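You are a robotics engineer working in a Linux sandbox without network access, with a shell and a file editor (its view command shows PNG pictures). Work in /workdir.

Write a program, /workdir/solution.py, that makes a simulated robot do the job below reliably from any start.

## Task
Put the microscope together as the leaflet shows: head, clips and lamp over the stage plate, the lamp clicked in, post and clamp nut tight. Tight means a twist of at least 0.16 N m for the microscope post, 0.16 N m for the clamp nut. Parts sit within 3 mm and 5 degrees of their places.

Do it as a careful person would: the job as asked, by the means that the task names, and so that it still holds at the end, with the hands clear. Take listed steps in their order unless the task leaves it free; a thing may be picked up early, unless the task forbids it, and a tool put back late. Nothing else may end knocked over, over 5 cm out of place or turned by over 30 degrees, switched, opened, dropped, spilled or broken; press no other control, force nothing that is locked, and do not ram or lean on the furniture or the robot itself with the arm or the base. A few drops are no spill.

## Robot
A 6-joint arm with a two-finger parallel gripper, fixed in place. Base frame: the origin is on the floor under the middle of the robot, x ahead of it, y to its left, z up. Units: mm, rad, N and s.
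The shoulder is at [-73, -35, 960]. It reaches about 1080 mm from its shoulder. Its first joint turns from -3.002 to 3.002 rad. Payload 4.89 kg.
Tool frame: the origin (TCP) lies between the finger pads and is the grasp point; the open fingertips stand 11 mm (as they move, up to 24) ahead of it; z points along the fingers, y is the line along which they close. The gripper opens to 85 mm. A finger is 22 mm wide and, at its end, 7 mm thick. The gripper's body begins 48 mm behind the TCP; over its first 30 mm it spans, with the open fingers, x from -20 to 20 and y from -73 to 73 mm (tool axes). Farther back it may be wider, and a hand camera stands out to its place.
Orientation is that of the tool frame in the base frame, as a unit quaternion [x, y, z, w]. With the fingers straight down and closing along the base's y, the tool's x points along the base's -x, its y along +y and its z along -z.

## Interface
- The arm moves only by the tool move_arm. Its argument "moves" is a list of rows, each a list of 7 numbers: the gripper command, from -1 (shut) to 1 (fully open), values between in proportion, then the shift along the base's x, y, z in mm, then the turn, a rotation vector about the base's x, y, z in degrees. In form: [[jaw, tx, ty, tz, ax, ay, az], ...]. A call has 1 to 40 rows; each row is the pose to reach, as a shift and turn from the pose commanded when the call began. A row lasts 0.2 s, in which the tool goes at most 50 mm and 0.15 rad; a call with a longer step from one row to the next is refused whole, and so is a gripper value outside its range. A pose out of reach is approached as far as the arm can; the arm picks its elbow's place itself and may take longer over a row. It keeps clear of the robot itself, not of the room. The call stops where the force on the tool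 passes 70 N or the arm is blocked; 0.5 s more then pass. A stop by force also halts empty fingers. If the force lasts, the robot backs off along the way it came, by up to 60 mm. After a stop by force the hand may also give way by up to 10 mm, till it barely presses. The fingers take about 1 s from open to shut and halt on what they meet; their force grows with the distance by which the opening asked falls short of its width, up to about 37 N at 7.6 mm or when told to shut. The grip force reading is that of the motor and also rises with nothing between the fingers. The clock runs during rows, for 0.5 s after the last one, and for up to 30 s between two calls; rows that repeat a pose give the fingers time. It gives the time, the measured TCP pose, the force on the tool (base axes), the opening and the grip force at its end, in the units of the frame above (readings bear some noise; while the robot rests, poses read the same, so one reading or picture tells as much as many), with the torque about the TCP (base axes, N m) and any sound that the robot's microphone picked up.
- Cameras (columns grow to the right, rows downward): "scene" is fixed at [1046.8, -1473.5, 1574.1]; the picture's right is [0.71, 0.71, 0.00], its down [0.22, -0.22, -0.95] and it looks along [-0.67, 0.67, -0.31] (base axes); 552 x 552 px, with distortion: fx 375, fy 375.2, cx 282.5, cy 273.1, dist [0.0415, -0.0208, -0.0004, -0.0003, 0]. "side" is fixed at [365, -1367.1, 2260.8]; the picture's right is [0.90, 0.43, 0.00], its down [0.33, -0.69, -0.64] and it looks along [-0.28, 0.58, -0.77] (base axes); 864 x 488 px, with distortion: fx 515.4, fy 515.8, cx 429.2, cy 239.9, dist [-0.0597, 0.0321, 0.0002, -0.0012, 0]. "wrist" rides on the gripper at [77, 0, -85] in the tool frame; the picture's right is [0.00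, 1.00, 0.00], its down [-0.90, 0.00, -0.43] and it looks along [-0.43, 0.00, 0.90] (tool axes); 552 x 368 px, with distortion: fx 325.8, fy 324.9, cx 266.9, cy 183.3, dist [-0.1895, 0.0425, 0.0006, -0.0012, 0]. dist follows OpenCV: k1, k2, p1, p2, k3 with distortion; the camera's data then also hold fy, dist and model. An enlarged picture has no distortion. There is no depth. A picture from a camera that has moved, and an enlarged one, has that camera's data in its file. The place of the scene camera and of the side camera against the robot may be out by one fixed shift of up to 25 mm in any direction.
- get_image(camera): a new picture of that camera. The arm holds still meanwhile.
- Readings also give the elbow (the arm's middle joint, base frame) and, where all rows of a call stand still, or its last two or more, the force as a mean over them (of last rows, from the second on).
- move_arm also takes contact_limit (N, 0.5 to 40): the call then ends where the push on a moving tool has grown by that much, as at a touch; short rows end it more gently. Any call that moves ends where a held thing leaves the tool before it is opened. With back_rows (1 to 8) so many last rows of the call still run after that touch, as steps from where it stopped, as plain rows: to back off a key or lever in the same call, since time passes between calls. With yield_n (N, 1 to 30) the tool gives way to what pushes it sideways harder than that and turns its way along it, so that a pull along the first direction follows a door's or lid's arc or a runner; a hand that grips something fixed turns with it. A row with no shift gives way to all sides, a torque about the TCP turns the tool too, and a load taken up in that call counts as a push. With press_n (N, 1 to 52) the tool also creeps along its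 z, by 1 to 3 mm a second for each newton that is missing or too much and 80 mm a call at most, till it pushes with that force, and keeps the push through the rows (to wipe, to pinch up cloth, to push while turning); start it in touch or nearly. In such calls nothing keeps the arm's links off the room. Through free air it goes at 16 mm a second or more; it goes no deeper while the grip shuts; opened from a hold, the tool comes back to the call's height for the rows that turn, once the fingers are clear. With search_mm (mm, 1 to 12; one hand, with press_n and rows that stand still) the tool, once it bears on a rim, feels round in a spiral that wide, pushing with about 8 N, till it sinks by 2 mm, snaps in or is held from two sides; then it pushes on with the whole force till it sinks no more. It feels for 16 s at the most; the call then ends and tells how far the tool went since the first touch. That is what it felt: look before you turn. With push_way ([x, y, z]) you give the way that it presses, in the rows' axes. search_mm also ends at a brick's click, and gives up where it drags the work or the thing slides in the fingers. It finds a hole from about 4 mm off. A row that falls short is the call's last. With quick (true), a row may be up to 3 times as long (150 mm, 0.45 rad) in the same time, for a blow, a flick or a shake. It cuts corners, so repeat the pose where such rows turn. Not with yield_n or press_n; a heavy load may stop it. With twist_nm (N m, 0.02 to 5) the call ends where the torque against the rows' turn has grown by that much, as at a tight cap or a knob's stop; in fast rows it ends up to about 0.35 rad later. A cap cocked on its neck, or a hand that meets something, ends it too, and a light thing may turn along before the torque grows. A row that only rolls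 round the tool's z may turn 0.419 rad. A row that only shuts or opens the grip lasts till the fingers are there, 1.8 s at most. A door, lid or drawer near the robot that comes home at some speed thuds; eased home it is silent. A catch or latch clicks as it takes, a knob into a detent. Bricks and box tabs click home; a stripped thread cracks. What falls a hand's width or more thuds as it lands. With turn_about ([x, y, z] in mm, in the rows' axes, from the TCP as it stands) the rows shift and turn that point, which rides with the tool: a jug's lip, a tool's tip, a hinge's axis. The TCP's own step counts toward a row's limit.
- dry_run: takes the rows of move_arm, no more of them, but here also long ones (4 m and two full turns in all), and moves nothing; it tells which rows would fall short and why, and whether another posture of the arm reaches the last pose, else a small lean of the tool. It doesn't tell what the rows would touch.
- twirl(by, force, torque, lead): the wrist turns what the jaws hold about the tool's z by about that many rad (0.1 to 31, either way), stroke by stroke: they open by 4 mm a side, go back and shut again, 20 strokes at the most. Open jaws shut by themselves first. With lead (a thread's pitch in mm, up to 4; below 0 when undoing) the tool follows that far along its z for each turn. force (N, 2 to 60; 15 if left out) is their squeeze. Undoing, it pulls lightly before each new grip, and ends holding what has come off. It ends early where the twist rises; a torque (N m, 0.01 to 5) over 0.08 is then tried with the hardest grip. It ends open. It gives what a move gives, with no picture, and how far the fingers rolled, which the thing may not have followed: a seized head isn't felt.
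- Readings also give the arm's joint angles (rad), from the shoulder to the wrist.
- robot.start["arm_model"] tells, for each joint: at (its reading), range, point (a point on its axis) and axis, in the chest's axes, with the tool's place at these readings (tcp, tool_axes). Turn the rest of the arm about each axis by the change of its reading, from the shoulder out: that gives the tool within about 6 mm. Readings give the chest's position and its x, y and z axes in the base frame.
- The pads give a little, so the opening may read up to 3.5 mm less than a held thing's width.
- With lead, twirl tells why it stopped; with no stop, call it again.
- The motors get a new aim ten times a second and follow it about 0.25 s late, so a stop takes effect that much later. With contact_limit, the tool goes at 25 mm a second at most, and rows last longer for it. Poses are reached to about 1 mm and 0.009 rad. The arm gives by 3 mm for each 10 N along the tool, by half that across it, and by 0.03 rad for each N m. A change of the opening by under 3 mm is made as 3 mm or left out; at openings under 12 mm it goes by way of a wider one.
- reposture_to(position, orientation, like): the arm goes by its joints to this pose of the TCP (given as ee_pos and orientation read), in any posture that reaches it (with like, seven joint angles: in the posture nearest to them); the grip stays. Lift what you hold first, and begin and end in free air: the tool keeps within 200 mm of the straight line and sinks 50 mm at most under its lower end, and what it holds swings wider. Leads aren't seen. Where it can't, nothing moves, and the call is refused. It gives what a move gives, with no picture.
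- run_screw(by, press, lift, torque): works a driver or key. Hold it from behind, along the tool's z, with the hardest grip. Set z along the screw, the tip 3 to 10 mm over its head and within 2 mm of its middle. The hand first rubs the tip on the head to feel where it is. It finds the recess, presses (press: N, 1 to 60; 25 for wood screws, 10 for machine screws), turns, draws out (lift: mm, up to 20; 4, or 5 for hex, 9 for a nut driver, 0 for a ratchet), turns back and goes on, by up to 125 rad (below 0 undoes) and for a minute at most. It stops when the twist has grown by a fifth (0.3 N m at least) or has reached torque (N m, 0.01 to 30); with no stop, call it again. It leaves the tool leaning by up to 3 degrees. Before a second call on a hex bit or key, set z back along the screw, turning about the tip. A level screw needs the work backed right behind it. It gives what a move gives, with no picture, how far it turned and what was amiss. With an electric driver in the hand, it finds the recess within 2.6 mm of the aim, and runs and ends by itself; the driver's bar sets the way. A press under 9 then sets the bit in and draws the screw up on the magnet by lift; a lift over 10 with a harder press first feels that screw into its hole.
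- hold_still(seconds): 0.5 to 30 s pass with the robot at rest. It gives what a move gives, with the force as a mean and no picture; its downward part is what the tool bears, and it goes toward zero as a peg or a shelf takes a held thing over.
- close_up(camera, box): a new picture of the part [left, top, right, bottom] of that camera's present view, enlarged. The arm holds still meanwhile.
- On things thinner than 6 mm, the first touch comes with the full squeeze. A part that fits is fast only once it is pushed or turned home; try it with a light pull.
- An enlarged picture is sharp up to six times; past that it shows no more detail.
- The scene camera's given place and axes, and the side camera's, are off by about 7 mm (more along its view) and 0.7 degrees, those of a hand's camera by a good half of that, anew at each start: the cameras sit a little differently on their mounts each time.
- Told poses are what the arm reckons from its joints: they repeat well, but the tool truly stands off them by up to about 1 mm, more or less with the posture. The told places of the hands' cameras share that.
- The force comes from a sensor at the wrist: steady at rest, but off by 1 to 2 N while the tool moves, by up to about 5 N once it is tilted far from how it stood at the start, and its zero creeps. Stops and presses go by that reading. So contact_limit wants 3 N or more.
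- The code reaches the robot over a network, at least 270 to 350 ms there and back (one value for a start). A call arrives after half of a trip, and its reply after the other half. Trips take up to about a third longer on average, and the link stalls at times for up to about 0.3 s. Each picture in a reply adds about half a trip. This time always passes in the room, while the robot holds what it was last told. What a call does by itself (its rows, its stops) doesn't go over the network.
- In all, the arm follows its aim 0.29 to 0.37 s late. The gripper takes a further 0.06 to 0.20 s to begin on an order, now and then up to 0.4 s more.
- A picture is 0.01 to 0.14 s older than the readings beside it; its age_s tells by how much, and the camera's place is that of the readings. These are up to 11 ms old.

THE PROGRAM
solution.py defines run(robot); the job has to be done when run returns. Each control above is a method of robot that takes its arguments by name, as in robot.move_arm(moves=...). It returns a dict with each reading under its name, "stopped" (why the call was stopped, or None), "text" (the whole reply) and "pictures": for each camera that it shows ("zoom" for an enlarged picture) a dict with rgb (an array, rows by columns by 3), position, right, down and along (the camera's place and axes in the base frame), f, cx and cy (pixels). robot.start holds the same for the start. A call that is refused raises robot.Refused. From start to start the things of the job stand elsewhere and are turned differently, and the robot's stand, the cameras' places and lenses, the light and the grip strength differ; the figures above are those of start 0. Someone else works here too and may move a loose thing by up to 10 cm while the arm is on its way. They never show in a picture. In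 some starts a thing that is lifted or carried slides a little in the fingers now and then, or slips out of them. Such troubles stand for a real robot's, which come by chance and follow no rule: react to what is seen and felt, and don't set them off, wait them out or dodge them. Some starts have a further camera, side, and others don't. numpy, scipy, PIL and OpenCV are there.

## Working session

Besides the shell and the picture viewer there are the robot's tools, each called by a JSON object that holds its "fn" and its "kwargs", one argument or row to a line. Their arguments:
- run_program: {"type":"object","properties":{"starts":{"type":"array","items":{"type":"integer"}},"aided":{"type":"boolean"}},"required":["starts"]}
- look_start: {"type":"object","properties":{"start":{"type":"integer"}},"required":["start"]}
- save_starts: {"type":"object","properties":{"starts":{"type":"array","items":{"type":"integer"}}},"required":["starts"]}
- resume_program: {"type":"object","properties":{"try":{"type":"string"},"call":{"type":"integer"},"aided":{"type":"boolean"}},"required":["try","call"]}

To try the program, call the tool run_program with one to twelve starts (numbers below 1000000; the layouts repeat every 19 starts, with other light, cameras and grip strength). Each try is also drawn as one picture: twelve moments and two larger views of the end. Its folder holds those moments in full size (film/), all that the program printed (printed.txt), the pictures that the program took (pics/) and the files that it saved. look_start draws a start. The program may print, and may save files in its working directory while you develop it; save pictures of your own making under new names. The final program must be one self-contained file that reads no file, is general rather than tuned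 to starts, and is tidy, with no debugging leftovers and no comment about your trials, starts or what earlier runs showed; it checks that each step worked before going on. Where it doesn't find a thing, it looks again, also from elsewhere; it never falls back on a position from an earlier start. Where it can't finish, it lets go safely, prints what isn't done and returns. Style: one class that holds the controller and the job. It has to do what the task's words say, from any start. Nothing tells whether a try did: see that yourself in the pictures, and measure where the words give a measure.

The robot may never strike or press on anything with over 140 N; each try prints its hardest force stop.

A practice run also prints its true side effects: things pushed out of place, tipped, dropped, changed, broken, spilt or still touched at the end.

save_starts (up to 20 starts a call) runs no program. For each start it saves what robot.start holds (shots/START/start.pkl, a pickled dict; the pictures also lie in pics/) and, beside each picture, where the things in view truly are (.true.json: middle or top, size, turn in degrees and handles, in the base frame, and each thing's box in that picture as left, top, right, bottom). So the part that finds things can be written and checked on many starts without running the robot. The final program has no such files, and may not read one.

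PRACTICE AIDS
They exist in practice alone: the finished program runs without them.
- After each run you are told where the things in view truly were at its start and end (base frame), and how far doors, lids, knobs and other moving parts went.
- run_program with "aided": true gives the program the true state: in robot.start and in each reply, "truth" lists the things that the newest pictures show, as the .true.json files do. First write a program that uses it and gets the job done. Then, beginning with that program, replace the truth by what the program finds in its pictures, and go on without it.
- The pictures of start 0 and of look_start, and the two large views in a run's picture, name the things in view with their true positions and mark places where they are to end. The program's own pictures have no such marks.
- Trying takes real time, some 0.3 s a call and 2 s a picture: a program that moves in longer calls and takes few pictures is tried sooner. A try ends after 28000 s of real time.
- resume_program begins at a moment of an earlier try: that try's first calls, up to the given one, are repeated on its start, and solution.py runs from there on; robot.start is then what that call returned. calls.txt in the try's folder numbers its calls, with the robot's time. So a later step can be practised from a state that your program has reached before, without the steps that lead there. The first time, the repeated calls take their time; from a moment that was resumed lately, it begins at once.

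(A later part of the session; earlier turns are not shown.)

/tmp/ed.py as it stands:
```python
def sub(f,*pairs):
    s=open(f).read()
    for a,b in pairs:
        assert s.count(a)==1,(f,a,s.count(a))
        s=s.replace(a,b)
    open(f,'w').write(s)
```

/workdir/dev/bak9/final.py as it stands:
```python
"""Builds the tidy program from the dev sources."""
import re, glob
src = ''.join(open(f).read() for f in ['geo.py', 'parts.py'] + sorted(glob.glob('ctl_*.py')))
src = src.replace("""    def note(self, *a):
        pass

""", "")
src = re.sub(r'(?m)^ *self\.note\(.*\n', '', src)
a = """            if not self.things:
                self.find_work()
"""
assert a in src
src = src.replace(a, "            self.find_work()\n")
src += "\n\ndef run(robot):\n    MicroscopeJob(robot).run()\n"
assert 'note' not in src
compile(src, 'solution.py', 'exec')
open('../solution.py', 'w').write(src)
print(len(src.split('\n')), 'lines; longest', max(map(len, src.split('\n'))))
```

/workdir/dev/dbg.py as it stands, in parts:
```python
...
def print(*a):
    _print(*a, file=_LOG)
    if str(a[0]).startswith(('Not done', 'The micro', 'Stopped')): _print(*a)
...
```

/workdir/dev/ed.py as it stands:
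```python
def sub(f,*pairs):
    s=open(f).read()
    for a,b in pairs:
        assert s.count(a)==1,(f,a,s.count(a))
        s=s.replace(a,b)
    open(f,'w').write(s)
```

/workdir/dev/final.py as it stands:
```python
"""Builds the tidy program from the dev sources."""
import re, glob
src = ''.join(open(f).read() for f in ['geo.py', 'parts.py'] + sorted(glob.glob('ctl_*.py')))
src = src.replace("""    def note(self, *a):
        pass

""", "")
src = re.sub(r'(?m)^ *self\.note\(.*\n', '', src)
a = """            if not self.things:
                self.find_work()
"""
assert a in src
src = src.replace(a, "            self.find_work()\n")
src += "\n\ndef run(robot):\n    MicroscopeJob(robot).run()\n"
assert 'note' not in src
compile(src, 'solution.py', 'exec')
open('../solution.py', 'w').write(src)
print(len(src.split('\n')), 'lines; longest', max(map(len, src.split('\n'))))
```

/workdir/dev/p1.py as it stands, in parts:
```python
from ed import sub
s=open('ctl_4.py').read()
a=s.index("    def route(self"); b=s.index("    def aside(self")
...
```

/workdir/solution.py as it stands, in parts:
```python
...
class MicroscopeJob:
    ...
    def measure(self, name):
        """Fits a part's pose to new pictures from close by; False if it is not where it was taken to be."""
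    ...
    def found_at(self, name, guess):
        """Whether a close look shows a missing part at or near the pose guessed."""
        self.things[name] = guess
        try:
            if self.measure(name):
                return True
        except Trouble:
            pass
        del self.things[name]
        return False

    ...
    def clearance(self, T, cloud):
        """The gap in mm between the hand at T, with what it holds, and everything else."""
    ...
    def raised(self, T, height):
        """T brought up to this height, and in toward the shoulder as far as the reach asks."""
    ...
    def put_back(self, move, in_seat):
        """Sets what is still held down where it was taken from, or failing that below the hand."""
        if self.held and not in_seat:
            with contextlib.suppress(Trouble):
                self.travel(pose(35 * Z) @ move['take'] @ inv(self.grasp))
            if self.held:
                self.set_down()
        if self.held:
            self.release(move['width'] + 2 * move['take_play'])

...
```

{"fn": "resume_program", "kwargs": {
  "try": "057_start236",
  "call": 367
}}

```text
start 236: the program ran to its end; ended at 1322 s after 96 calls; force stops 0; side effects: none; picture: runs/060_start236/film.png
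truly, at the start (base frame, mm): round stage plate middle [231.0, 720.0, 754.0], turned -43.0 degrees; stage clip middle [149.0, 667.0, 758.0], turned -43.0 degrees; stage clip middle [183.0, 636.0, 758.0], turned -43.0 degrees; stop ring middle [141.0, 717.0, 750.0], turned 132.0 degrees; focus arm middle [83.0, 804.0, 764.0], turned -43.0 degrees; microscope head middle [501.0, 344.0, 797.0], turned 65.0 degrees; eyepiece middle [382.0, 427.0, 766.0], turned -41.0 degrees; eyepiece middle [414.0, 391.0, 766.0], turned 132.0 degrees; spot lamp middle [450.0, 445.0, 752.0], turned 149.0 degrees; microscope post middle [180.0, 782.0, 811.0], turned -43.0 degrees; clamp nut middle [92.0, 690.0, 753.0], turned -43.0 degrees; blue parts tray middle [138.0, 746.0, 748.0], turned -43.0 degrees
truly, at the end (base frame, mm): round stage plate middle [304.0, 573.0, 762.0], turned -59.0 degrees; stage clip middle [304.0, 602.0, 763.0], turned -45.0 degrees; stage clip middle [333.0, 572.0, 763.0], turned -46.0 degrees; stop ring middle [363.0, 631.0, 842.0], turned 127.0 degrees; focus arm middle [330.0, 598.0, 868.0], turned -45.0 degrees; microscope head middle [501.0, 344.0, 797.0], turned 65.0 degrees; eyepiece middle [382.0, 427.0, 766.0], turned -41.0 degrees; eyepiece middle [414.0, 391.0, 766.0], turned 132.0 degrees; spot lamp middle [358.0, 574.0, 788.0], turned -44.0 degrees; microscope post middle [363.0, 632.0, 833.0], turned -60.0 degrees; clamp nut middle [363.0, 632.0, 897.0], turned -170.0 degrees; microscope foot middle [322.0, 591.0, 759.0], turned -45.0 degrees; microscope leaflet middle [447.0, 824.0, 873.0], turned -51.0 degrees; blue parts tray middle [138.0, 746.0, 748.0], turned -43.0 degrees
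```

```bash
cd /workdir/runs; cut -c1-200 060_start236/log.txt | grep -v "inspect \(plate\|lamp\|post\|ring\|nut\)" | head -40
```

```text
#### perturb -12 15
[371] measure clip 1 0.85 GOAL [-0.9  0.4  1.1] [-1.   0.7  0.4]
[375] brush clip 1 0.00 [ 0.3 -0.2  0.4] [-0.2  0.1  0.4] F=[-0.7  0.4 -0.2]
[376] brushed clip 1 0.00 [0.3 0.4 1.1] [-0.2 -0.   0.1] F=[-0.1 -1.   1.9]
[382] measure clip 1 0.85 GOAL [-0.3  0.   2. ] [-0.5 -4.  -9.5]
[386] measure clip 2 0.75 GOAL [-0.6  0.5  0.8] [-1.1  0.4  0.1]
[390] brush clip 2 0.00 [ 0.1 -0.1  0. ] [-0.  -0.  -0.1] F=[ 0.7 -0.5  2.2]
[391] brushed clip 2 0.00 [-0.6  0.2  0.1] [ 0.1 -0.  -0. ] F=[ 1.  -0.4  1.5]
[397] measure clip 2 0.78 GOAL [-0.2  0.3  1. ] [-1.3  0.6 13.4]
[405] foot foot 0.92 [ 0.2  0.2 -0. ] [-0. -0. -0.] at [321.5 590.2 758.1] tilt 0
[405] inspect clip 1 0.86 GOAL [-0.2  0.4  0.4] [-0.6 -2.3 -8.2]
[405] inspect clip 2 0.55 GOAL [-0.3 -0.5  0.9] [-0.4  2.5  1.5]
[405] inspect arm 0.77 GOAL [ 0.6  0.5 -0.8] [-0.1  0.3  0.1]
#### done ['plate', 'lamp', 'post', 'ring', 'nut', 'arm']
[409] measure clip 1 0.80 GOAL [-0.8  0.9  1.2] [-0.4  1.6 -8.8]
[413] brush clip 1 0.00 [ 0.3 -0.  -0. ] [-0.1 -0.   0.1] F=[-0.6 -0.6  0.2]
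[414] brushed clip 1 0.00 [ 0.6 -0.3 -0.1] [0.1 0.1 0.2] F=[0.3 1.8 2. ]
[420] foot foot 0.96 [0.1 0.8 0. ] [0.  0.  0.1] at [321.8 590.7 758.2] tilt 0
[424] measure clip 1 0.81 GOAL [0.3 0.4 0.6] [-1.2 -0.2 -0.2]
(1, 0)
[428] measure clip 2 0.75 GOAL [0.1 0.  1.3] [-0.3  0.5 13.7]
[432] brush clip 2 0.00 [-0.5 -0.5 -0. ] [0.1 0.  0.3] F=[ 1.2 -0.2  1.8]
[433] brushed clip 2 0.00 [-0.2 -0.5 -0.1] [ 0.1 -0.2 -0.1] F=[0.8 0.5 1.9]
[439] foot foot 0.97 [ 0.   0.5 -0. ] [-0.  0. -0.] at [321.6 590.6 758.1] tilt 0
[443] measure clip 2 0.78 GOAL [-1.  -0.   0.8] [-1.   0.8  3. ]
[447] brush clip 2 0.00 [-0.3  0.7 -0. ] [ 0.3  0.2 -0.1] F=[ 0.5 -0.5  3.1]
[448] brushed clip 2 0.00 [-0.5  0.2  0.1] [0.1 0.3 0.1] F=[ 0.4 -1.1  3.9]
[454] foot foot 0.97 [0.2 0.3 0. ] [-0.  0.  0.] at [321.5 590.3 758.2] tilt 0
[458] measure clip 2 0.77 GOAL [-0.4 -0.2  1. ] [-1.   0.3 -0.9]
(2, 0)
[462] foot foot 0.96 [-0.1  0.7 -0. ] [-0.  0.  0.] at [321.6 590.8 758.1] tilt 0
```

```bash
cd /workdir/dev; python3 final.py; awk 'length>120 {print FILENAME": "FNR": "$0}' ../solution.py; python3 -m pyflakes ../solution.py 2>&1 | head
```

```text
1797 lines; longest 121
../solution.py: 1172:             if all(self.clearance(self.raised(U, z), cloud) >= enough for z in np.arange(U[2, 3], self.floor + 260, 20)):
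../solution.py: 1184:                 middle = [self.raised(T, max(leave[-1][2, 3], arrive[-1][2, 3]) + rise) for T in (leave[-1], arrive[-1])]
python3.13: No module named pyflakes
```

```bash
cd /workdir/dev; cat > /tmp/e8.py <<'EOF'
from ed import sub
sub('ctl_4.py',
("""            if all(self.clearance(self.raised(U, z), cloud) >= enough for z in np.arange(U[2, 3], self.floor + 260, 20)):
""",
"""            heights = np.arange(U[2, 3], self.floor + 260, 20)
            if all(self.clearance(self.raised(U, height), cloud) >= enough for height in heights):
"""),
("""                middle = [self.raised(T, max(leave[-1][2, 3], arrive[-1][2, 3]) + rise) for T in (leave[-1], arrive[-1])]
""",
"""                height = max(leave[-1][2, 3], arrive[-1][2, 3]) + rise
                middle = [self.raised(leave[-1], height), self.raised(arrive[-1], height)]
"""))
sub('ctl_3.py',
("""        try:
            if self.measure(name):
                return True
        except Trouble:
            pass
""",
"""        with contextlib.suppress(Trouble):
            if self.measure(name):
                return True
"""))
EOF
PYTHONPATH=. python3 /tmp/e8.py; sh mk.sh dbg.py r0.py; python3 final.py; python3 - <<'EOF'
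import ast,re,collections
src=open('/workdir/solution.py').read(); t=ast.parse(src)
names=[n.name for n in ast.walk(t) if isinstance(n,(ast.FunctionDef,ast.ClassDef))]+[x.id for n in t.body if isinstance(n,ast.Assign) for y in n.targets for x in ast.walk(y) if isinstance(x,ast.Name)]
print([n for n in names if len(re.findall(r'\b'+n+r'\b',src))<2])
EOF
mkdir -p bak11; cp geo.py parts.py ctl_*.py bak11/; cp ../solution.py bak11/solution.py
```

```text
1797 lines; longest 120
[]
```

{"fn": "run_program", "kwargs": {
  "starts": [246,247,248,249,250,251,252,253,254,255,256,257]
}}

```text
start 246: the program ran to its end; ended at 1277 s after 437 calls; force stops 0; side effects: none; picture: runs/061_start246/film.png
truly, at the start (base frame, mm): round stage plate middle [187.0, 751.0, 754.0], turned -42.0 degrees; stage clip middle [107.0, 697.0, 758.0], turned -42.0 degrees; stage clip middle [141.0, 666.0, 758.0], turned -42.0 degrees; stop ring middle [89.0, 788.0, 750.0], turned -130.0 degrees; focus arm middle [38.0, 832.0, 764.0], turned -42.0 degrees; microscope head middle [450.0, 365.0, 797.0], turned 147.0 degrees; eyepiece middle [320.0, 457.0, 766.0], turned -50.0 degrees; eyepiece middle [336.0, 408.0, 766.0], turned -61.0 degrees; spot lamp middle [440.0, 471.0, 752.0], turned 109.0 degrees; microscope post middle [134.0, 813.0, 811.0], turned -42.0 degrees; clamp nut middle [75.0, 737.0, 753.0], turned 131.0 degrees; microscope foot middle [286.0, 626.0, 759.0], turned -45.0 degrees; blue parts tray middle [417.0, 428.0, 748.0], turned -50.0 degrees; microscope leaflet middle [493.0, 830.0, 873.0], turned -31.0 degrees; blue parts tray middle [94.0, 775.0, 748.0], turned -42.0 degrees
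truly, at the end (base frame, mm): round stage plate middle [269.0, 609.0, 762.0], turned -87.0 degrees; stage clip middle [268.0, 637.0, 763.0], turned -46.0 degrees; stage clip middle [297.0, 608.0, 763.0], turned -45.0 degrees; stop ring middle [328.0, 667.0, 842.0], turned -152.0 degrees; focus arm middle [294.0, 634.0, 868.0], turned -45.0 degrees; microscope head middle [269.0, 608.0, 889.0], turned -44.0 degrees; eyepiece middle [279.0, 578.0, 937.0], turned -37.0 degrees; eyepiece middle [239.0, 618.0, 937.0], turned -75.0 degrees; spot lamp middle [323.0, 610.0, 788.0], turned -44.0 degrees; microscope post middle [327.0, 667.0, 833.0], turned -46.0 degrees; clamp nut middle [327.0, 667.0, 897.0], turned -4.0 degrees; microscope foot middle [286.0, 626.0, 759.0], turned -45.0 degrees; microscope leaflet middle [493.0, 830.0, 873.0], turned -31.0 degrees; blue parts tray middle [94.0, 775.0, 748.0], turned -42.0 degrees; blue parts tray middle [417.0, 428.0, 748.0], turned -50.0 degrees
The microscope is assembled.

start 247: the program ran to its end; ended at 1507 s after 547 calls; force stops 0; side effects: none; picture: runs/061_start247/film.png
truly, at the start (base frame, mm): round stage plate middle [187.0, 823.0, 754.0], turned -47.0 degrees; stage clip middle [103.0, 776.0, 758.0], turned -47.0 degrees; stage clip middle [134.0, 742.0, 758.0], turned -47.0 degrees; stop ring middle [89.0, 841.0, 750.0], turned -47.0 degrees; focus arm middle [46.0, 917.0, 764.0], turned -47.0 degrees; microscope head middle [438.0, 439.0, 797.0], turned -87.0 degrees; eyepiece middle [350.0, 553.0, 766.0], turned -46.0 degrees; eyepiece middle [395.0, 506.0, 766.0], turned -46.0 degrees; spot lamp middle [421.0, 542.0, 752.0], turned -84.0 degrees; microscope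 post middle [140.0, 888.0, 811.0], turned -47.0 degrees; clamp nut middle [47.0, 802.0, 753.0], turned -47.0 degrees; blue parts tray middle [448.0, 530.0, 748.0], turned -46.0 degrees; microscope foot middle [286.0, 696.0, 759.0], turned -45.0 degrees
truly, at the end (base frame, mm): round stage plate middle [269.0, 679.0, 762.0], turned -50.0 degrees; stage clip middle [297.0, 678.0, 763.0], turned -45.0 degrees; stop ring middle [327.0, 737.0, 842.0], turned -60.0 degrees; focus arm middle [294.0, 704.0, 868.0], turned -45.0 degrees; microscope head middle [269.0, 678.0, 889.0], turned -45.0 degrees; eyepiece middle [239.0, 688.0, 937.0], turned -73.0 degrees; eyepiece middle [279.0, 648.0, 937.0], turned -83.0 degrees; spot lamp middle [323.0, 680.0, 788.0], turned -45.0 degrees; microscope post middle [328.0, 737.0, 833.0], turned -62.0 degrees; clamp nut middle [328.0, 737.0, 897.0], turned -176.0 degrees; microscope foot middle [287.0, 696.0, 759.0], turned -45.0 degrees; microscope leaflet middle [502.0, 890.0, 873.0], turned -49.0 degrees; blue parts tray middle [448.0, 530.0, 748.0], turned -46.0 degrees; blue parts tray middle [96.0, 855.0, 748.0], turned -47.0 degrees
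arm: it slipped out of the fingers
eyepiece 1: it has been moved
The microscope is assembled.

start 248: the program ran to its end; ended at 1296 s after 463 calls; force stops 0; side effects: none; picture: runs/061_start248/film.png
truly, at the start (base frame, mm): round stage plate middle [163.0, 791.0, 754.0], turned -49.0 degrees; stage clip middle [53.0, 727.0, 749.0], turned -11.0 degrees; stage clip middle [106.0, 713.0, 758.0], turned -49.0 degrees; stop ring middle [65.0, 813.0, 750.0], turned -49.0 degrees; focus arm middle [25.0, 890.0, 764.0], turned -49.0 degrees; microscope head middle [479.0, 458.0, 797.0], turned -53.0 degrees; eyepiece middle [324.0, 515.0, 766.0], turned -53.0 degrees; eyepiece middle [393.0, 401.0, 766.0], turned -138.0 degrees; spot lamp middle [446.0, 542.0, 752.0], turned -92.0 degrees; microscope post middle [118.0, 858.0, 811.0], turned -49.0 degrees; clamp nut middle [22.0, 776.0, 753.0], turned -49.0 degrees; blue parts tray middle [419.0, 481.0, 748.0], turned -53.0 degrees; microscope foot middle [251.0, 661.0, 759.0], turned -45.0 degrees
truly, at the end (base frame, mm): round stage plate middle [234.0, 643.0, 762.0], turned -52.0 degrees; stage clip middle [262.0, 643.0, 763.0], turned -46.0 degrees; stage clip middle [233.0, 673.0, 763.0], turned -45.0 degrees; stop ring middle [292.0, 702.0, 842.0], turned -66.0 degrees; focus arm middle [259.0, 669.0, 868.0], turned -46.0 degrees; microscope head middle [233.0, 644.0, 889.0], turned -46.0 degrees; eyepiece middle [203.0, 654.0, 937.0], turned -51.0 degrees; eyepiece middle [242.0, 614.0, 937.0], turned -139.0 degrees; spot lamp middle [287.0, 645.0, 788.0], turned -44.0 degrees; microscope post middle [292.0, 702.0, 833.0], turned -52.0 degrees; clamp nut middle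 [292.0, 702.0, 897.0], turned -147.0 degrees; microscope foot middle [251.0, 661.0, 759.0], turned -45.0 degrees; microscope leaflet middle [485.0, 807.0, 873.0], turned -45.0 degrees; blue parts tray middle [419.0, 481.0, 748.0], turned -53.0 degrees; blue parts tray middle [73.0, 827.0, 748.0], turned -49.0 degrees
The microscope is assembled.

start 249: the program ran to its end; ended at 1504 s after 529 calls; force stops 0; side effects: none; picture: runs/061_start249/film.png
truly, at the start (base frame, mm): round stage plate middle [265.0, 682.0, 754.0], turned -45.0 degrees; stage clip middle [215.0, 600.0, 758.0], turned -45.0 degrees; stop ring middle [166.0, 696.0, 750.0], turned -45.0 degrees; focus arm middle [120.0, 771.0, 764.0], turned -45.0 degrees; microscope head middle [570.0, 419.0, 797.0], turned -170.0 degrees; eyepiece middle [418.0, 393.0, 766.0], turned -44.0 degrees; eyepiece middle [539.0, 313.0, 766.0], turned 71.0 degrees; spot lamp middle [501.0, 462.0, 783.0], turned -44.0 degrees; microscope post middle [216.0, 746.0, 811.0], turned -45.0 degrees; clamp nut middle [126.0, 656.0, 753.0], turned -45.0 degrees; blue parts tray middle [517.0, 374.0, 748.0], turned -44.0 degrees
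truly, at the end (base frame, mm): round stage plate middle [339.0, 538.0, 762.0], turned -59.0 degrees; stage clip middle [369.0, 537.0, 763.0], turned -45.0 degrees; stage clip middle [338.0, 567.0, 763.0], turned -46.0 degrees; stop ring middle [398.0, 596.0, 842.0], turned -68.0 degrees; focus arm middle [365.0, 562.0, 868.0], turned -44.0 degrees; microscope head middle [340.0, 537.0, 889.0], turned -45.0 degrees; eyepiece middle [310.0, 546.0, 937.0], turned -31.0 degrees; eyepiece middle [350.0, 507.0, 937.0], turned 106.0 degrees; spot lamp middle [393.0, 539.0, 788.0], turned -45.0 degrees; microscope post middle [398.0, 596.0, 833.0], turned -64.0 degrees; clamp nut middle [398.0, 596.0, 897.0], turned 176.0 degrees; microscope foot middle [357.0, 555.0, 759.0], turned -45.0 degrees; microscope leaflet middle [584.0, 747.0, 873.0], turned -48.0 degrees; blue parts tray middle [173.0, 711.0, 748.0], turned -45.0 degrees; blue parts tray middle [517.0, 374.0, 748.0], turned -44.0 degrees
lamp: it cannot be found
The microscope is assembled.

start 250: the program ran to its end; ended at 1309 s after 474 calls; force stops 0; side effects: none; picture: runs/061_start250/film.png
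truly, at the start (base frame, mm): round stage plate middle [269.0, 690.0, 754.0], turned -48.0 degrees; stage clip middle [152.0, 630.0, 752.0], turned -53.0 degrees; stage clip middle [214.0, 611.0, 758.0], turned -48.0 degrees; stop ring middle [171.0, 710.0, 750.0], turned -48.0 degrees; focus arm middle [129.0, 787.0, 764.0], turned -48.0 degrees; microscope head middle [569.0, 359.0, 797.0], turned -52.0 degrees; eyepiece middle [413.0, 414.0, 766.0], turned -52.0 degrees; eyepiece middle [453.0, 363.0, 766.0], turned -52.0 degrees; spot lamp middle [486.0, 437.0, 752.0], turned -114.0 degrees; microscope post middle [223.0, 757.0, 811.0], turned -48.0 degrees; clamp nut middle [128.0, 673.0, 753.0], turned -48.0 degrees
truly, at the end (base frame, mm): round stage plate middle [340.0, 537.0, 762.0], turned -77.0 degrees; stage clip middle [368.0, 537.0, 763.0], turned -46.0 degrees; stage clip middle [339.0, 566.0, 763.0], turned -45.0 degrees; stop ring middle [398.0, 596.0, 842.0], turned -65.0 degrees; focus arm middle [366.0, 562.0, 868.0], turned -44.0 degrees; microscope head middle [341.0, 536.0, 889.0], turned -45.0 degrees; eyepiece middle [311.0, 545.0, 937.0], turned -42.0 degrees; eyepiece middle [351.0, 506.0, 937.0], turned -35.0 degrees; spot lamp middle [393.0, 539.0, 788.0], turned -45.0 degrees; microscope post middle [398.0, 596.0, 833.0], turned -64.0 degrees; clamp nut middle [398.0, 596.0, 897.0], turned 177.0 degrees; microscope foot middle [357.0, 555.0, 759.0], turned -45.0 degrees; microscope leaflet middle [594.0, 736.0, 873.0], turned -54.0 degrees; blue parts tray middle [509.0, 381.0, 748.0], turned -52.0 degrees
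The microscope is assembled.

start 251: the program ran to its end; ended at 1173 s after 436 calls; force stops 0; side effects: none; picture: runs/061_start251/film.png
truly, at the start (base frame, mm): round stage plate middle [264.0, 801.0, 754.0], turned -34.0 degrees; stage clip middle [192.0, 737.0, 758.0], turned -34.0 degrees; stage clip middle [230.0, 711.0, 758.0], turned -34.0 degrees; stop ring middle [178.0, 793.0, 750.0], turned 131.0 degrees; focus arm middle [105.0, 861.0, 764.0], turned -34.0 degrees; microscope head middle [518.0, 338.0, 797.0], turned 20.0 degrees; eyepiece middle [380.0, 435.0, 766.0], turned -50.0 degrees; eyepiece middle [519.0, 454.0, 766.0], turned -49.0 degrees; spot lamp middle [449.0, 460.0, 752.0], turned -12.0 degrees; microscope post middle [203.0, 855.0, 811.0], turned -34.0 degrees; clamp nut middle [132.0, 750.0, 753.0], turned -34.0 degrees; blue parts tray middle [477.0, 406.0, 748.0], turned -50.0 degrees; microscope foot middle [357.0, 626.0, 759.0], turned -45.0 degrees
truly, at the end (base frame, mm): round stage plate middle [340.0, 608.0, 762.0], turned -67.0 degrees; stage clip middle [339.0, 637.0, 763.0], turned -45.0 degrees; stage clip middle [369.0, 607.0, 763.0], turned -45.0 degrees; stop ring middle [398.0, 666.0, 842.0], turned 120.0 degrees; focus arm middle [365.0, 633.0, 868.0], turned -45.0 degrees; microscope head middle [339.0, 608.0, 889.0], turned -46.0 degrees; eyepiece middle [310.0, 618.0, 937.0], turned -44.0 degrees; eyepiece middle [349.0, 578.0, 937.0], turned -36.0 degrees; spot lamp middle [393.0, 610.0, 788.0], turned -45.0 degrees; microscope post middle [398.0, 667.0, 833.0], turned -40.0 degrees; clamp nut middle [398.0, 667.0, 897.0], turned -175.0 degrees; microscope foot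 middle [357.0, 626.0, 759.0], turned -45.0 degrees; microscope leaflet middle [559.0, 796.0, 873.0], turned -49.0 degrees; blue parts tray middle [477.0, 406.0, 748.0], turned -50.0 degrees; blue parts tray middle [168.0, 812.0, 748.0], turned -34.0 degrees
The microscope is assembled.

start 252: the program ran to its end; ended at 1525 s after 537 calls; force stops 0; side effects: none; picture: runs/061_start252/film.png
truly, at the start (base frame, mm): round stage plate middle [232.0, 797.0, 754.0], turned -47.0 degrees; stage clip middle [127.0, 721.0, 752.0], turned -36.0 degrees; stage clip middle [179.0, 716.0, 758.0], turned -47.0 degrees; stop ring middle [134.0, 815.0, 750.0], turned -47.0 degrees; focus arm middle [91.0, 891.0, 764.0], turned -47.0 degrees; microscope head middle [525.0, 447.0, 797.0], turned -39.0 degrees; eyepiece middle [360.0, 466.0, 766.0], turned -39.0 degrees; eyepiece middle [467.0, 415.0, 766.0], turned 51.0 degrees; spot lamp middle [430.0, 528.0, 752.0], turned -130.0 degrees; microscope post middle [185.0, 863.0, 811.0], turned -47.0 degrees; clamp nut middle [92.0, 776.0, 753.0], turned -47.0 degrees; microscope foot middle [322.0, 661.0, 759.0], turned -45.0 degrees; blue parts tray middle [142.0, 829.0, 748.0], turned -47.0 degrees; blue parts tray middle [461.0, 455.0, 748.0], turned -39.0 degrees
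truly, at the end (base frame, mm): round stage plate middle [304.0, 643.0, 762.0], turned -75.0 degrees; stage clip middle [333.0, 643.0, 763.0], turned -45.0 degrees; stage clip middle [303.0, 672.0, 763.0], turned -45.0 degrees; stop ring middle [363.0, 702.0, 842.0], turned -80.0 degrees; focus arm middle [329.0, 669.0, 868.0], turned -45.0 degrees; microscope head middle [303.0, 644.0, 889.0], turned -45.0 degrees; eyepiece middle [274.0, 654.0, 937.0], turned -31.0 degrees; eyepiece middle [313.0, 614.0, 937.0], turned -82.0 degrees; spot lamp middle [358.0, 645.0, 788.0], turned -45.0 degrees; microscope post middle [363.0, 702.0, 833.0], turned -68.0 degrees; clamp nut middle [363.0, 702.0, 897.0], turned -178.0 degrees; microscope foot middle [322.0, 661.0, 759.0], turned -45.0 degrees; microscope leaflet middle [467.0, 910.0, 873.0], turned -35.0 degrees; blue parts tray middle [142.0, 829.0, 748.0], turned -47.0 degrees; blue parts tray middle [461.0, 455.0, 748.0], turned -39.0 degrees
nut: it has been moved
eyepiece 2: it slipped out of the fingers
The microscope is assembled.

start 253: the program ran to its end; ended at 1245 s after 436 calls; force stops 0; side effects: none; picture: runs/061_start253/film.png
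truly, at the start (base frame, mm): round stage plate middle [547.0, 449.0, 754.0], turned -104.0 degrees; stage clip middle [462.0, 495.0, 758.0], turned -104.0 degrees; stage clip middle [451.0, 450.0, 758.0], turned -104.0 degrees; stop ring middle [509.0, 542.0, 750.0], turned -104.0 degrees; focus arm middle [550.0, 619.0, 764.0], turned -104.0 degrees; microscope head middle [570.0, 65.0, 797.0], turned 105.0 degrees; eyepiece middle [438.0, 100.0, 766.0], turned -76.0 degrees; eyepiece middle [502.0, 78.0, 766.0], turned 113.0 degrees; spot lamp middle [484.0, -6.0, 752.0], turned -165.0 degrees; microscope post middle [577.0, 524.0, 811.0], turned -104.0 degrees; clamp nut middle [454.0, 556.0, 753.0], turned -104.0 degrees; microscope foot middle [545.0, 290.0, 759.0], turned -90.0 degrees; blue parts tray middle [512.0, 31.0, 748.0], turned -76.0 degrees; microscope leaflet middle [806.0, 287.0, 873.0], turned -84.0 degrees; blue parts tray middle [525.0, 543.0, 748.0], turned -104.0 degrees
truly, at the end (base frame, mm): round stage plate middle [520.0, 290.0, 762.0], turned -143.0 degrees; stage clip middle [540.0, 311.0, 763.0], turned -90.0 degrees; stage clip middle [540.0, 269.0, 763.0], turned -90.0 degrees; stop ring middle [603.0, 290.0, 842.0], turned -143.0 degrees; focus arm middle [556.0, 290.0, 868.0], turned -91.0 degrees; microscope head middle [520.0, 290.0, 889.0], turned -91.0 degrees; eyepiece middle [506.0, 318.0, 937.0], turned -72.0 degrees; eyepiece middle [505.0, 262.0, 937.0], turned 113.0 degrees; spot lamp middle [559.0, 253.0, 788.0], turned -91.0 degrees; microscope post middle [603.0, 290.0, 833.0], turned -119.0 degrees; clamp nut middle [603.0, 290.0, 897.0], turned 148.0 degrees; microscope foot middle [545.0, 290.0, 759.0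], turned -90.0 degrees; microscope leaflet middle [806.0, 287.0, 873.0], turned -84.0 degrees; blue parts tray middle [525.0, 543.0, 748.0], turned -104.0 degrees; blue parts tray middle [512.0, 31.0, 748.0], turned -76.0 degrees
lamp: it has been moved
The microscope is assembled.

start 254: the program ran to its end; ended at 1291 s after 448 calls; force stops 0; side effects: none; picture: runs/061_start254/film.png
truly, at the start (base frame, mm): round stage plate middle [265.0, 753.0, 754.0], turned -45.0 degrees; stage clip middle [182.0, 703.0, 758.0], turned -45.0 degrees; stage clip middle [215.0, 670.0, 758.0], turned -45.0 degrees; stop ring middle [157.0, 789.0, 750.0], turned -134.0 degrees; focus arm middle [120.0, 841.0, 764.0], turned -45.0 degrees; microscope head middle [518.0, 354.0, 797.0], turned 82.0 degrees; eyepiece middle [402.0, 469.0, 766.0], turned -52.0 degrees; eyepiece middle [453.0, 449.0, 766.0], turned -32.0 degrees; spot lamp middle [502.0, 501.0, 753.0], turned -9.0 degrees; microscope post middle [216.0, 817.0, 811.0], turned -45.0 degrees; clamp nut middle [126.0, 727.0, 753.0], turned -45.0 degrees; microscope foot middle [357.0, 626.0, 759.0], turned -45.0 degrees; blue parts tray middle [173.0, 781.0, 748.0], turned -45.0 degrees; blue parts tray middle [498.0, 435.0, 748.0], turned -52.0 degrees
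truly, at the end (base frame, mm): round stage plate middle [340.0, 608.0, 762.0], turned -78.0 degrees; stage clip middle [368.0, 608.0, 763.0], turned -46.0 degrees; stage clip middle [339.0, 637.0, 763.0], turned -45.0 degrees; stop ring middle [398.0, 667.0, 842.0], turned 145.0 degrees; focus arm middle [365.0, 634.0, 868.0], turned -45.0 degrees; microscope head middle [339.0, 608.0, 889.0], turned -46.0 degrees; eyepiece middle [310.0, 618.0, 937.0], turned -39.0 degrees; eyepiece middle [349.0, 578.0, 937.0], turned -32.0 degrees; spot lamp middle [393.0, 610.0, 788.0], turned -46.0 degrees; microscope post middle [398.0, 667.0, 833.0], turned -71.0 degrees; clamp nut middle [398.0, 667.0, 897.0], turned -178.0 degrees; microscope foot middle [357.0, 626.0, 759.0], turned -45.0 degrees; microscope leaflet middle [536.0, 865.0, 873.0], turned -27.0 degrees; blue parts tray middle [173.0, 781.0, 748.0], turned -45.0 degrees; blue parts tray middle [498.0, 435.0, 748.0], turned -52.0 degrees
The microscope is assembled.

start 255: the program ran to its end; ended at 1828 s after 623 calls; force stops 0; side effects: none; picture: runs/061_start255/film.png
truly, at the start (base frame, mm): round stage plate middle [231.0, 720.0, 754.0], turned -43.0 degrees; stage clip middle [149.0, 667.0, 758.0], turned -43.0 degrees; stage clip middle [183.0, 636.0, 758.0], turned -43.0 degrees; stop ring middle [141.0, 717.0, 750.0], turned 132.0 degrees; focus arm middle [83.0, 804.0, 764.0], turned -43.0 degrees; microscope head middle [501.0, 344.0, 797.0], turned 65.0 degrees; eyepiece middle [382.0, 427.0, 766.0], turned -41.0 degrees; eyepiece middle [414.0, 391.0, 766.0], turned 132.0 degrees; spot lamp middle [450.0, 445.0, 752.0], turned 149.0 degrees; microscope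 post middle [180.0, 782.0, 811.0], turned -43.0 degrees; clamp nut middle [92.0, 690.0, 753.0], turned -43.0 degrees; microscope foot middle [322.0, 590.0, 759.0], turned -45.0 degrees; blue parts tray middle [482.0, 414.0, 748.0], turned -41.0 degrees; microscope leaflet middle [447.0, 824.0, 873.0], turned -51.0 degrees; blue parts tray middle [138.0, 746.0, 748.0], turned -43.0 degrees
truly, at the end (base frame, mm): round stage plate middle [304.0, 573.0, 762.0], turned -76.0 degrees; stage clip middle [303.0, 602.0, 763.0], turned -45.0 degrees; stage clip middle [333.0, 572.0, 763.0], turned -45.0 degrees; stop ring middle [363.0, 631.0, 842.0], turned 95.0 degrees; focus arm middle [332.0, 591.0, 878.0], turned -36.0 degrees; microscope head middle [501.0, 344.0, 797.0], turned 65.0 degrees; eyepiece middle [382.0, 427.0, 766.0], turned -41.0 degrees; eyepiece middle [414.0, 391.0, 766.0], turned 132.0 degrees; spot lamp middle [358.0, 574.0, 788.0], turned -44.0 degrees; microscope post middle [363.0, 632.0, 833.0], turned -57.0 degrees; clamp nut middle [92.0, 690.0, 753.0], turned -43.0 degrees
arm: it slipped out of the fingers
arm: it cannot be found
arm: it cannot be found
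arm: it cannot be found
Stopped: the arm could not be fitted.
Not done: arm, nut, head, eyepiece 1, eyepiece 2.

start 256: the program ran to its end; ended at 1352 s after 513 calls; force stops 0; side effects: none; picture: runs/061_start256/film.png
truly, at the start (base frame, mm): round stage plate middle [230.0, 859.0, 754.0], turned -45.0 degrees; stage clip middle [147.0, 809.0, 758.0], turned -45.0 degrees; stage clip middle [180.0, 776.0, 758.0], turned -45.0 degrees; stop ring middle [142.0, 882.0, 750.0], turned -45.0 degrees; focus arm middle [85.0, 947.0, 764.0], turned -45.0 degrees; microscope head middle [556.0, 550.0, 797.0], turned -52.0 degrees; eyepiece middle [400.0, 605.0, 766.0], turned -52.0 degrees; eyepiece middle [483.0, 649.0, 766.0], turned 87.0 degrees; spot lamp middle [483.0, 523.0, 752.0], turned 89.0 degrees; microscope post middle [180.0, 923.0, 811.0], turned -45.0 degrees; clamp nut middle [91.0, 833.0, 753.0], turned -45.0 degrees
truly, at the end (base frame, mm): round stage plate middle [304.0, 714.0, 762.0], turned -63.0 degrees; stage clip middle [303.0, 743.0, 763.0], turned -45.0 degrees; stage clip middle [333.0, 713.0, 763.0], turned -44.0 degrees; stop ring middle [363.0, 773.0, 842.0], turned -53.0 degrees; focus arm middle [329.0, 740.0, 868.0], turned -46.0 degrees; microscope head middle [303.0, 715.0, 889.0], turned -46.0 degrees; eyepiece middle [312.0, 685.0, 937.0], turned -49.0 degrees; eyepiece middle [273.0, 725.0, 937.0], turned 95.0 degrees; spot lamp middle [358.0, 716.0, 788.0], turned -45.0 degrees; microscope post middle [363.0, 773.0, 833.0], turned -58.0 degrees; clamp nut middle [363.0, 773.0, 897.0], turned -164.0 degrees; microscope foot middle [322.0, 732.0, 759.0], turned -45.0 degrees; microscope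 leaflet middle [479.0, 957.0, 873.0], turned -49.0 degrees; blue parts tray middle [138.0, 887.0, 748.0], turned -45.0 degrees; blue parts tray middle [496.0, 572.0, 748.0], turned -52.0 degrees
clip 2: it has been moved
arm: it slipped out of the fingers
The microscope is assembled.

start 257: the program ran to its end; ended at 1277 s after 461 calls; force stops 0; side effects: none; picture: runs/061_start257/film.png
truly, at the start (base frame, mm): round stage plate middle [230.0, 788.0, 754.0], turned -45.0 degrees; stage clip middle [147.0, 738.0, 758.0], turned -45.0 degrees; stage clip middle [180.0, 706.0, 758.0], turned -45.0 degrees; stop ring middle [131.0, 803.0, 750.0], turned -45.0 degrees; focus arm middle [85.0, 877.0, 764.0], turned -45.0 degrees; microscope head middle [540.0, 462.0, 797.0], turned -45.0 degrees; eyepiece middle [378.0, 499.0, 766.0], turned -45.0 degrees; eyepiece middle [397.0, 457.0, 766.0], turned -39.0 degrees; microscope post middle [180.0, 852.0, 811.0], turned -45.0 degrees; clamp nut middle [91.0, 762.0, 753.0], turned -45.0 degrees
truly, at the end (base frame, mm): round stage plate middle [304.0, 643.0, 762.0], turned -71.0 degrees; stage clip middle [303.0, 672.0, 763.0], turned -45.0 degrees; stage clip middle [333.0, 643.0, 763.0], turned -45.0 degrees; stop ring middle [363.0, 702.0, 842.0], turned -65.0 degrees; focus arm middle [330.0, 669.0, 868.0], turned -45.0 degrees; microscope head middle [304.0, 643.0, 889.0], turned -45.0 degrees; eyepiece middle [314.0, 613.0, 937.0], turned -35.0 degrees; eyepiece middle [274.0, 653.0, 937.0], turned -65.0 degrees; spot lamp middle [358.0, 645.0, 788.0], turned -45.0 degrees; microscope post middle [363.0, 702.0, 833.0], turned -57.0 degrees; clamp nut middle [363.0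, 702.0, 897.0], turned -164.0 degrees; microscope foot middle [322.0, 661.0, 759.0], turned -45.0 degrees; blue parts tray middle [138.0, 817.0, 748.0], turned -45.0 degrees; microscope leaflet middle [518.0, 869.0, 873.0], turned -37.0 degrees
The microscope is assembled.
```

```bash
cd /workdir/runs; cat /tmp/m2.py; ls 061_start255/pics | grep png | awk '{printf "%s ", substr($0,1,4)}' | cut -c1-1500; echo; ls 061_start247/pics | grep png | tail -6; awk '{print $1,$2,$4}' 061_start255/calls.txt | sed -n '255,300p' | tr '\n' ';'
```

```text
import sys, glob, os
from PIL import Image, ImageDraw
d, lo, hi, out = sys.argv[1], int(sys.argv[2]), int(sys.argv[3]), sys.argv[4]
fs = [f for f in sorted(glob.glob(d+'/pics/*.png')) if lo <= int(os.path.basename(f).split('_')[0]) <= hi]
W,H=276,184; cols=6; rows=(len(fs)+cols-1)//cols
M=Image.new('RGB',(W*cols,H*rows))
for i,f in enumerate(fs):
    im=Image.open(f).convert('RGB').resize((W,H)); ImageDraw.Draw(im).text((3,3),os.path.basename(f)[:3],fill=(255,0,0)); M.paste(im,(W*(i%cols),H*(i//cols)))
M.save(out)
000_ 000_ 000_ 002_ 005_ 007_ 010_ 012_ 015_ 017_ 020_ 023_ 026_ 029_ 032_ 034_ 037_ 040_ 043_ 045_ 048_ 052_ 056_ 059_ 060_ 068_ 071_ 073_ 076_ 078_ 082_ 086_ 089_ 090_ 097_ 100_ 102_ 104_ 107_ 110_ 114_ 117_ 118_ 125_ 128_ 130_ 132_ 135_ 137_ 139_ 141_ 145_ 148_ 152_ 158_ 161_ 163_ 165_ 167_ 171_ 174_ 178_ 179_ 187_ 189_ 191_ 193_ 197_ 200_ 208_ 210_ 212_ 214_ 216_ 218_ 221_ 223_ 225_ 227_ 229_ 233_ 236_ 239_ 240_ 279_ 281_ 284_ 286_ 288_ 291_ 294_ 297_ 298_ 305_ 307_ 309_ 311_ 313_ 315_ 317_ 320_ 322_ 324_ 326_ 329_ 332_ 338_ 340_ 342_ 344_ 346_ 348_ 350_ 353_ 355_ 357_ 359_ 361_ 363_ 365_ 367_ 370_ 372_ 374_ 376_ 378_ 380_ 382_ 384_ 387_ 389_ 391_ 393_ 395_ 397_ 399_ 401_ 403_ 405_ 408_ 410_ 412_ 414_ 416_ 418_ 420_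 422_ 425_ 427_ 429_ 431_ 433_ 435_ 437_ 439_ 441_ 443_ 446_ 448_ 450_ 452_ 454_ 456_ 458_ 460_ 462_ 464_ 466_ 469_ 471_ 473_ 475_ 477_ 479_ 481_ 484_ 486_ 488_ 490_ 492_ 494_ 496_ 498_ 500_ 503_ 505_ 507_ 509_ 511_ 513_ 515_ 517_ 519_ 521_ 523_ 525_ 527_ 529_ 532_ 534_ 536_ 538_ 540_ 542_ 544_ 546_ 548_ 550_ 552_ 554_ 556_ 558_ 561_ 563_ 565_ 567_ 569_ 571_ 573_ 575_ 577_ 579_ 581_ 584_ 586_ 588_ 590_ 592_ 594_ 596_ 598_ 600_ 602_ 604_ 606_ 608_ 611_ 613_ 615_ 617_ 619_ 621_ 623_ 625_ 627_ 629_ 631_ 633_ 635_ 637_ 639_ 642_ 644_ 646_ 648_ 650_ 652_ 654_ 656_ 658_ 660_ 662_ 664_ 666_ 668_ 670_ 673_ 675_ 677_ 679_ 681_ 

592_zoom.png
594_zoom.png
596_zoom.png
598_zoom.png
600_zoom.png
602_zoom.png
255 684.5 move_arm;256 684.8 close_up;257 685.2 close_up;258 690.4 move_arm;259 691.8 move_arm;260 693.6 move_arm;261 695.7 move_arm;262 697.8 move_arm;263 698.1 close_up;264 703.1 move_arm;265 703.5 close_up;266 705.5 move_arm;267 705.9 close_up;268 710.8 move_arm;269 711.1 close_up;270 714.9 move_arm;271 715.3 close_up;272 718.6 move_arm;273 718.9 close_up;274 723.0 move_arm;275 723.4 close_up;276 728.3 move_arm;277 728.6 close_up;278 731.8 move_arm;279 732.1 close_up;280 734.9 move_arm;281 735.2 close_up;282 740.2 move_arm;283 740.5 close_up;284 743.3 move_arm;285 749.6 move_arm;286 749.9 close_up;287 752.8 move_arm;288 755.3 move_arm;289 755.6 close_up;290 757.9 move_arm;291 762.9 move_arm;292 765.3 move_arm;293 768.8 move_arm;294 769.1 close_up;295 774.2 move_arm;296 774.6 close_up;297 777.2 move_arm;298 777.5 close_up;299 782.4 move_arm;300 782.7 close_up;
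```

```bash
cd /workdir/runs; python3 /tmp/m2.py 061_start255 326 365 /workdir/pics/m1.png; python3 /tmp/m2.py 061_start247 592 602 /workdir/pics/m2.png
```

```text
(no output)
```

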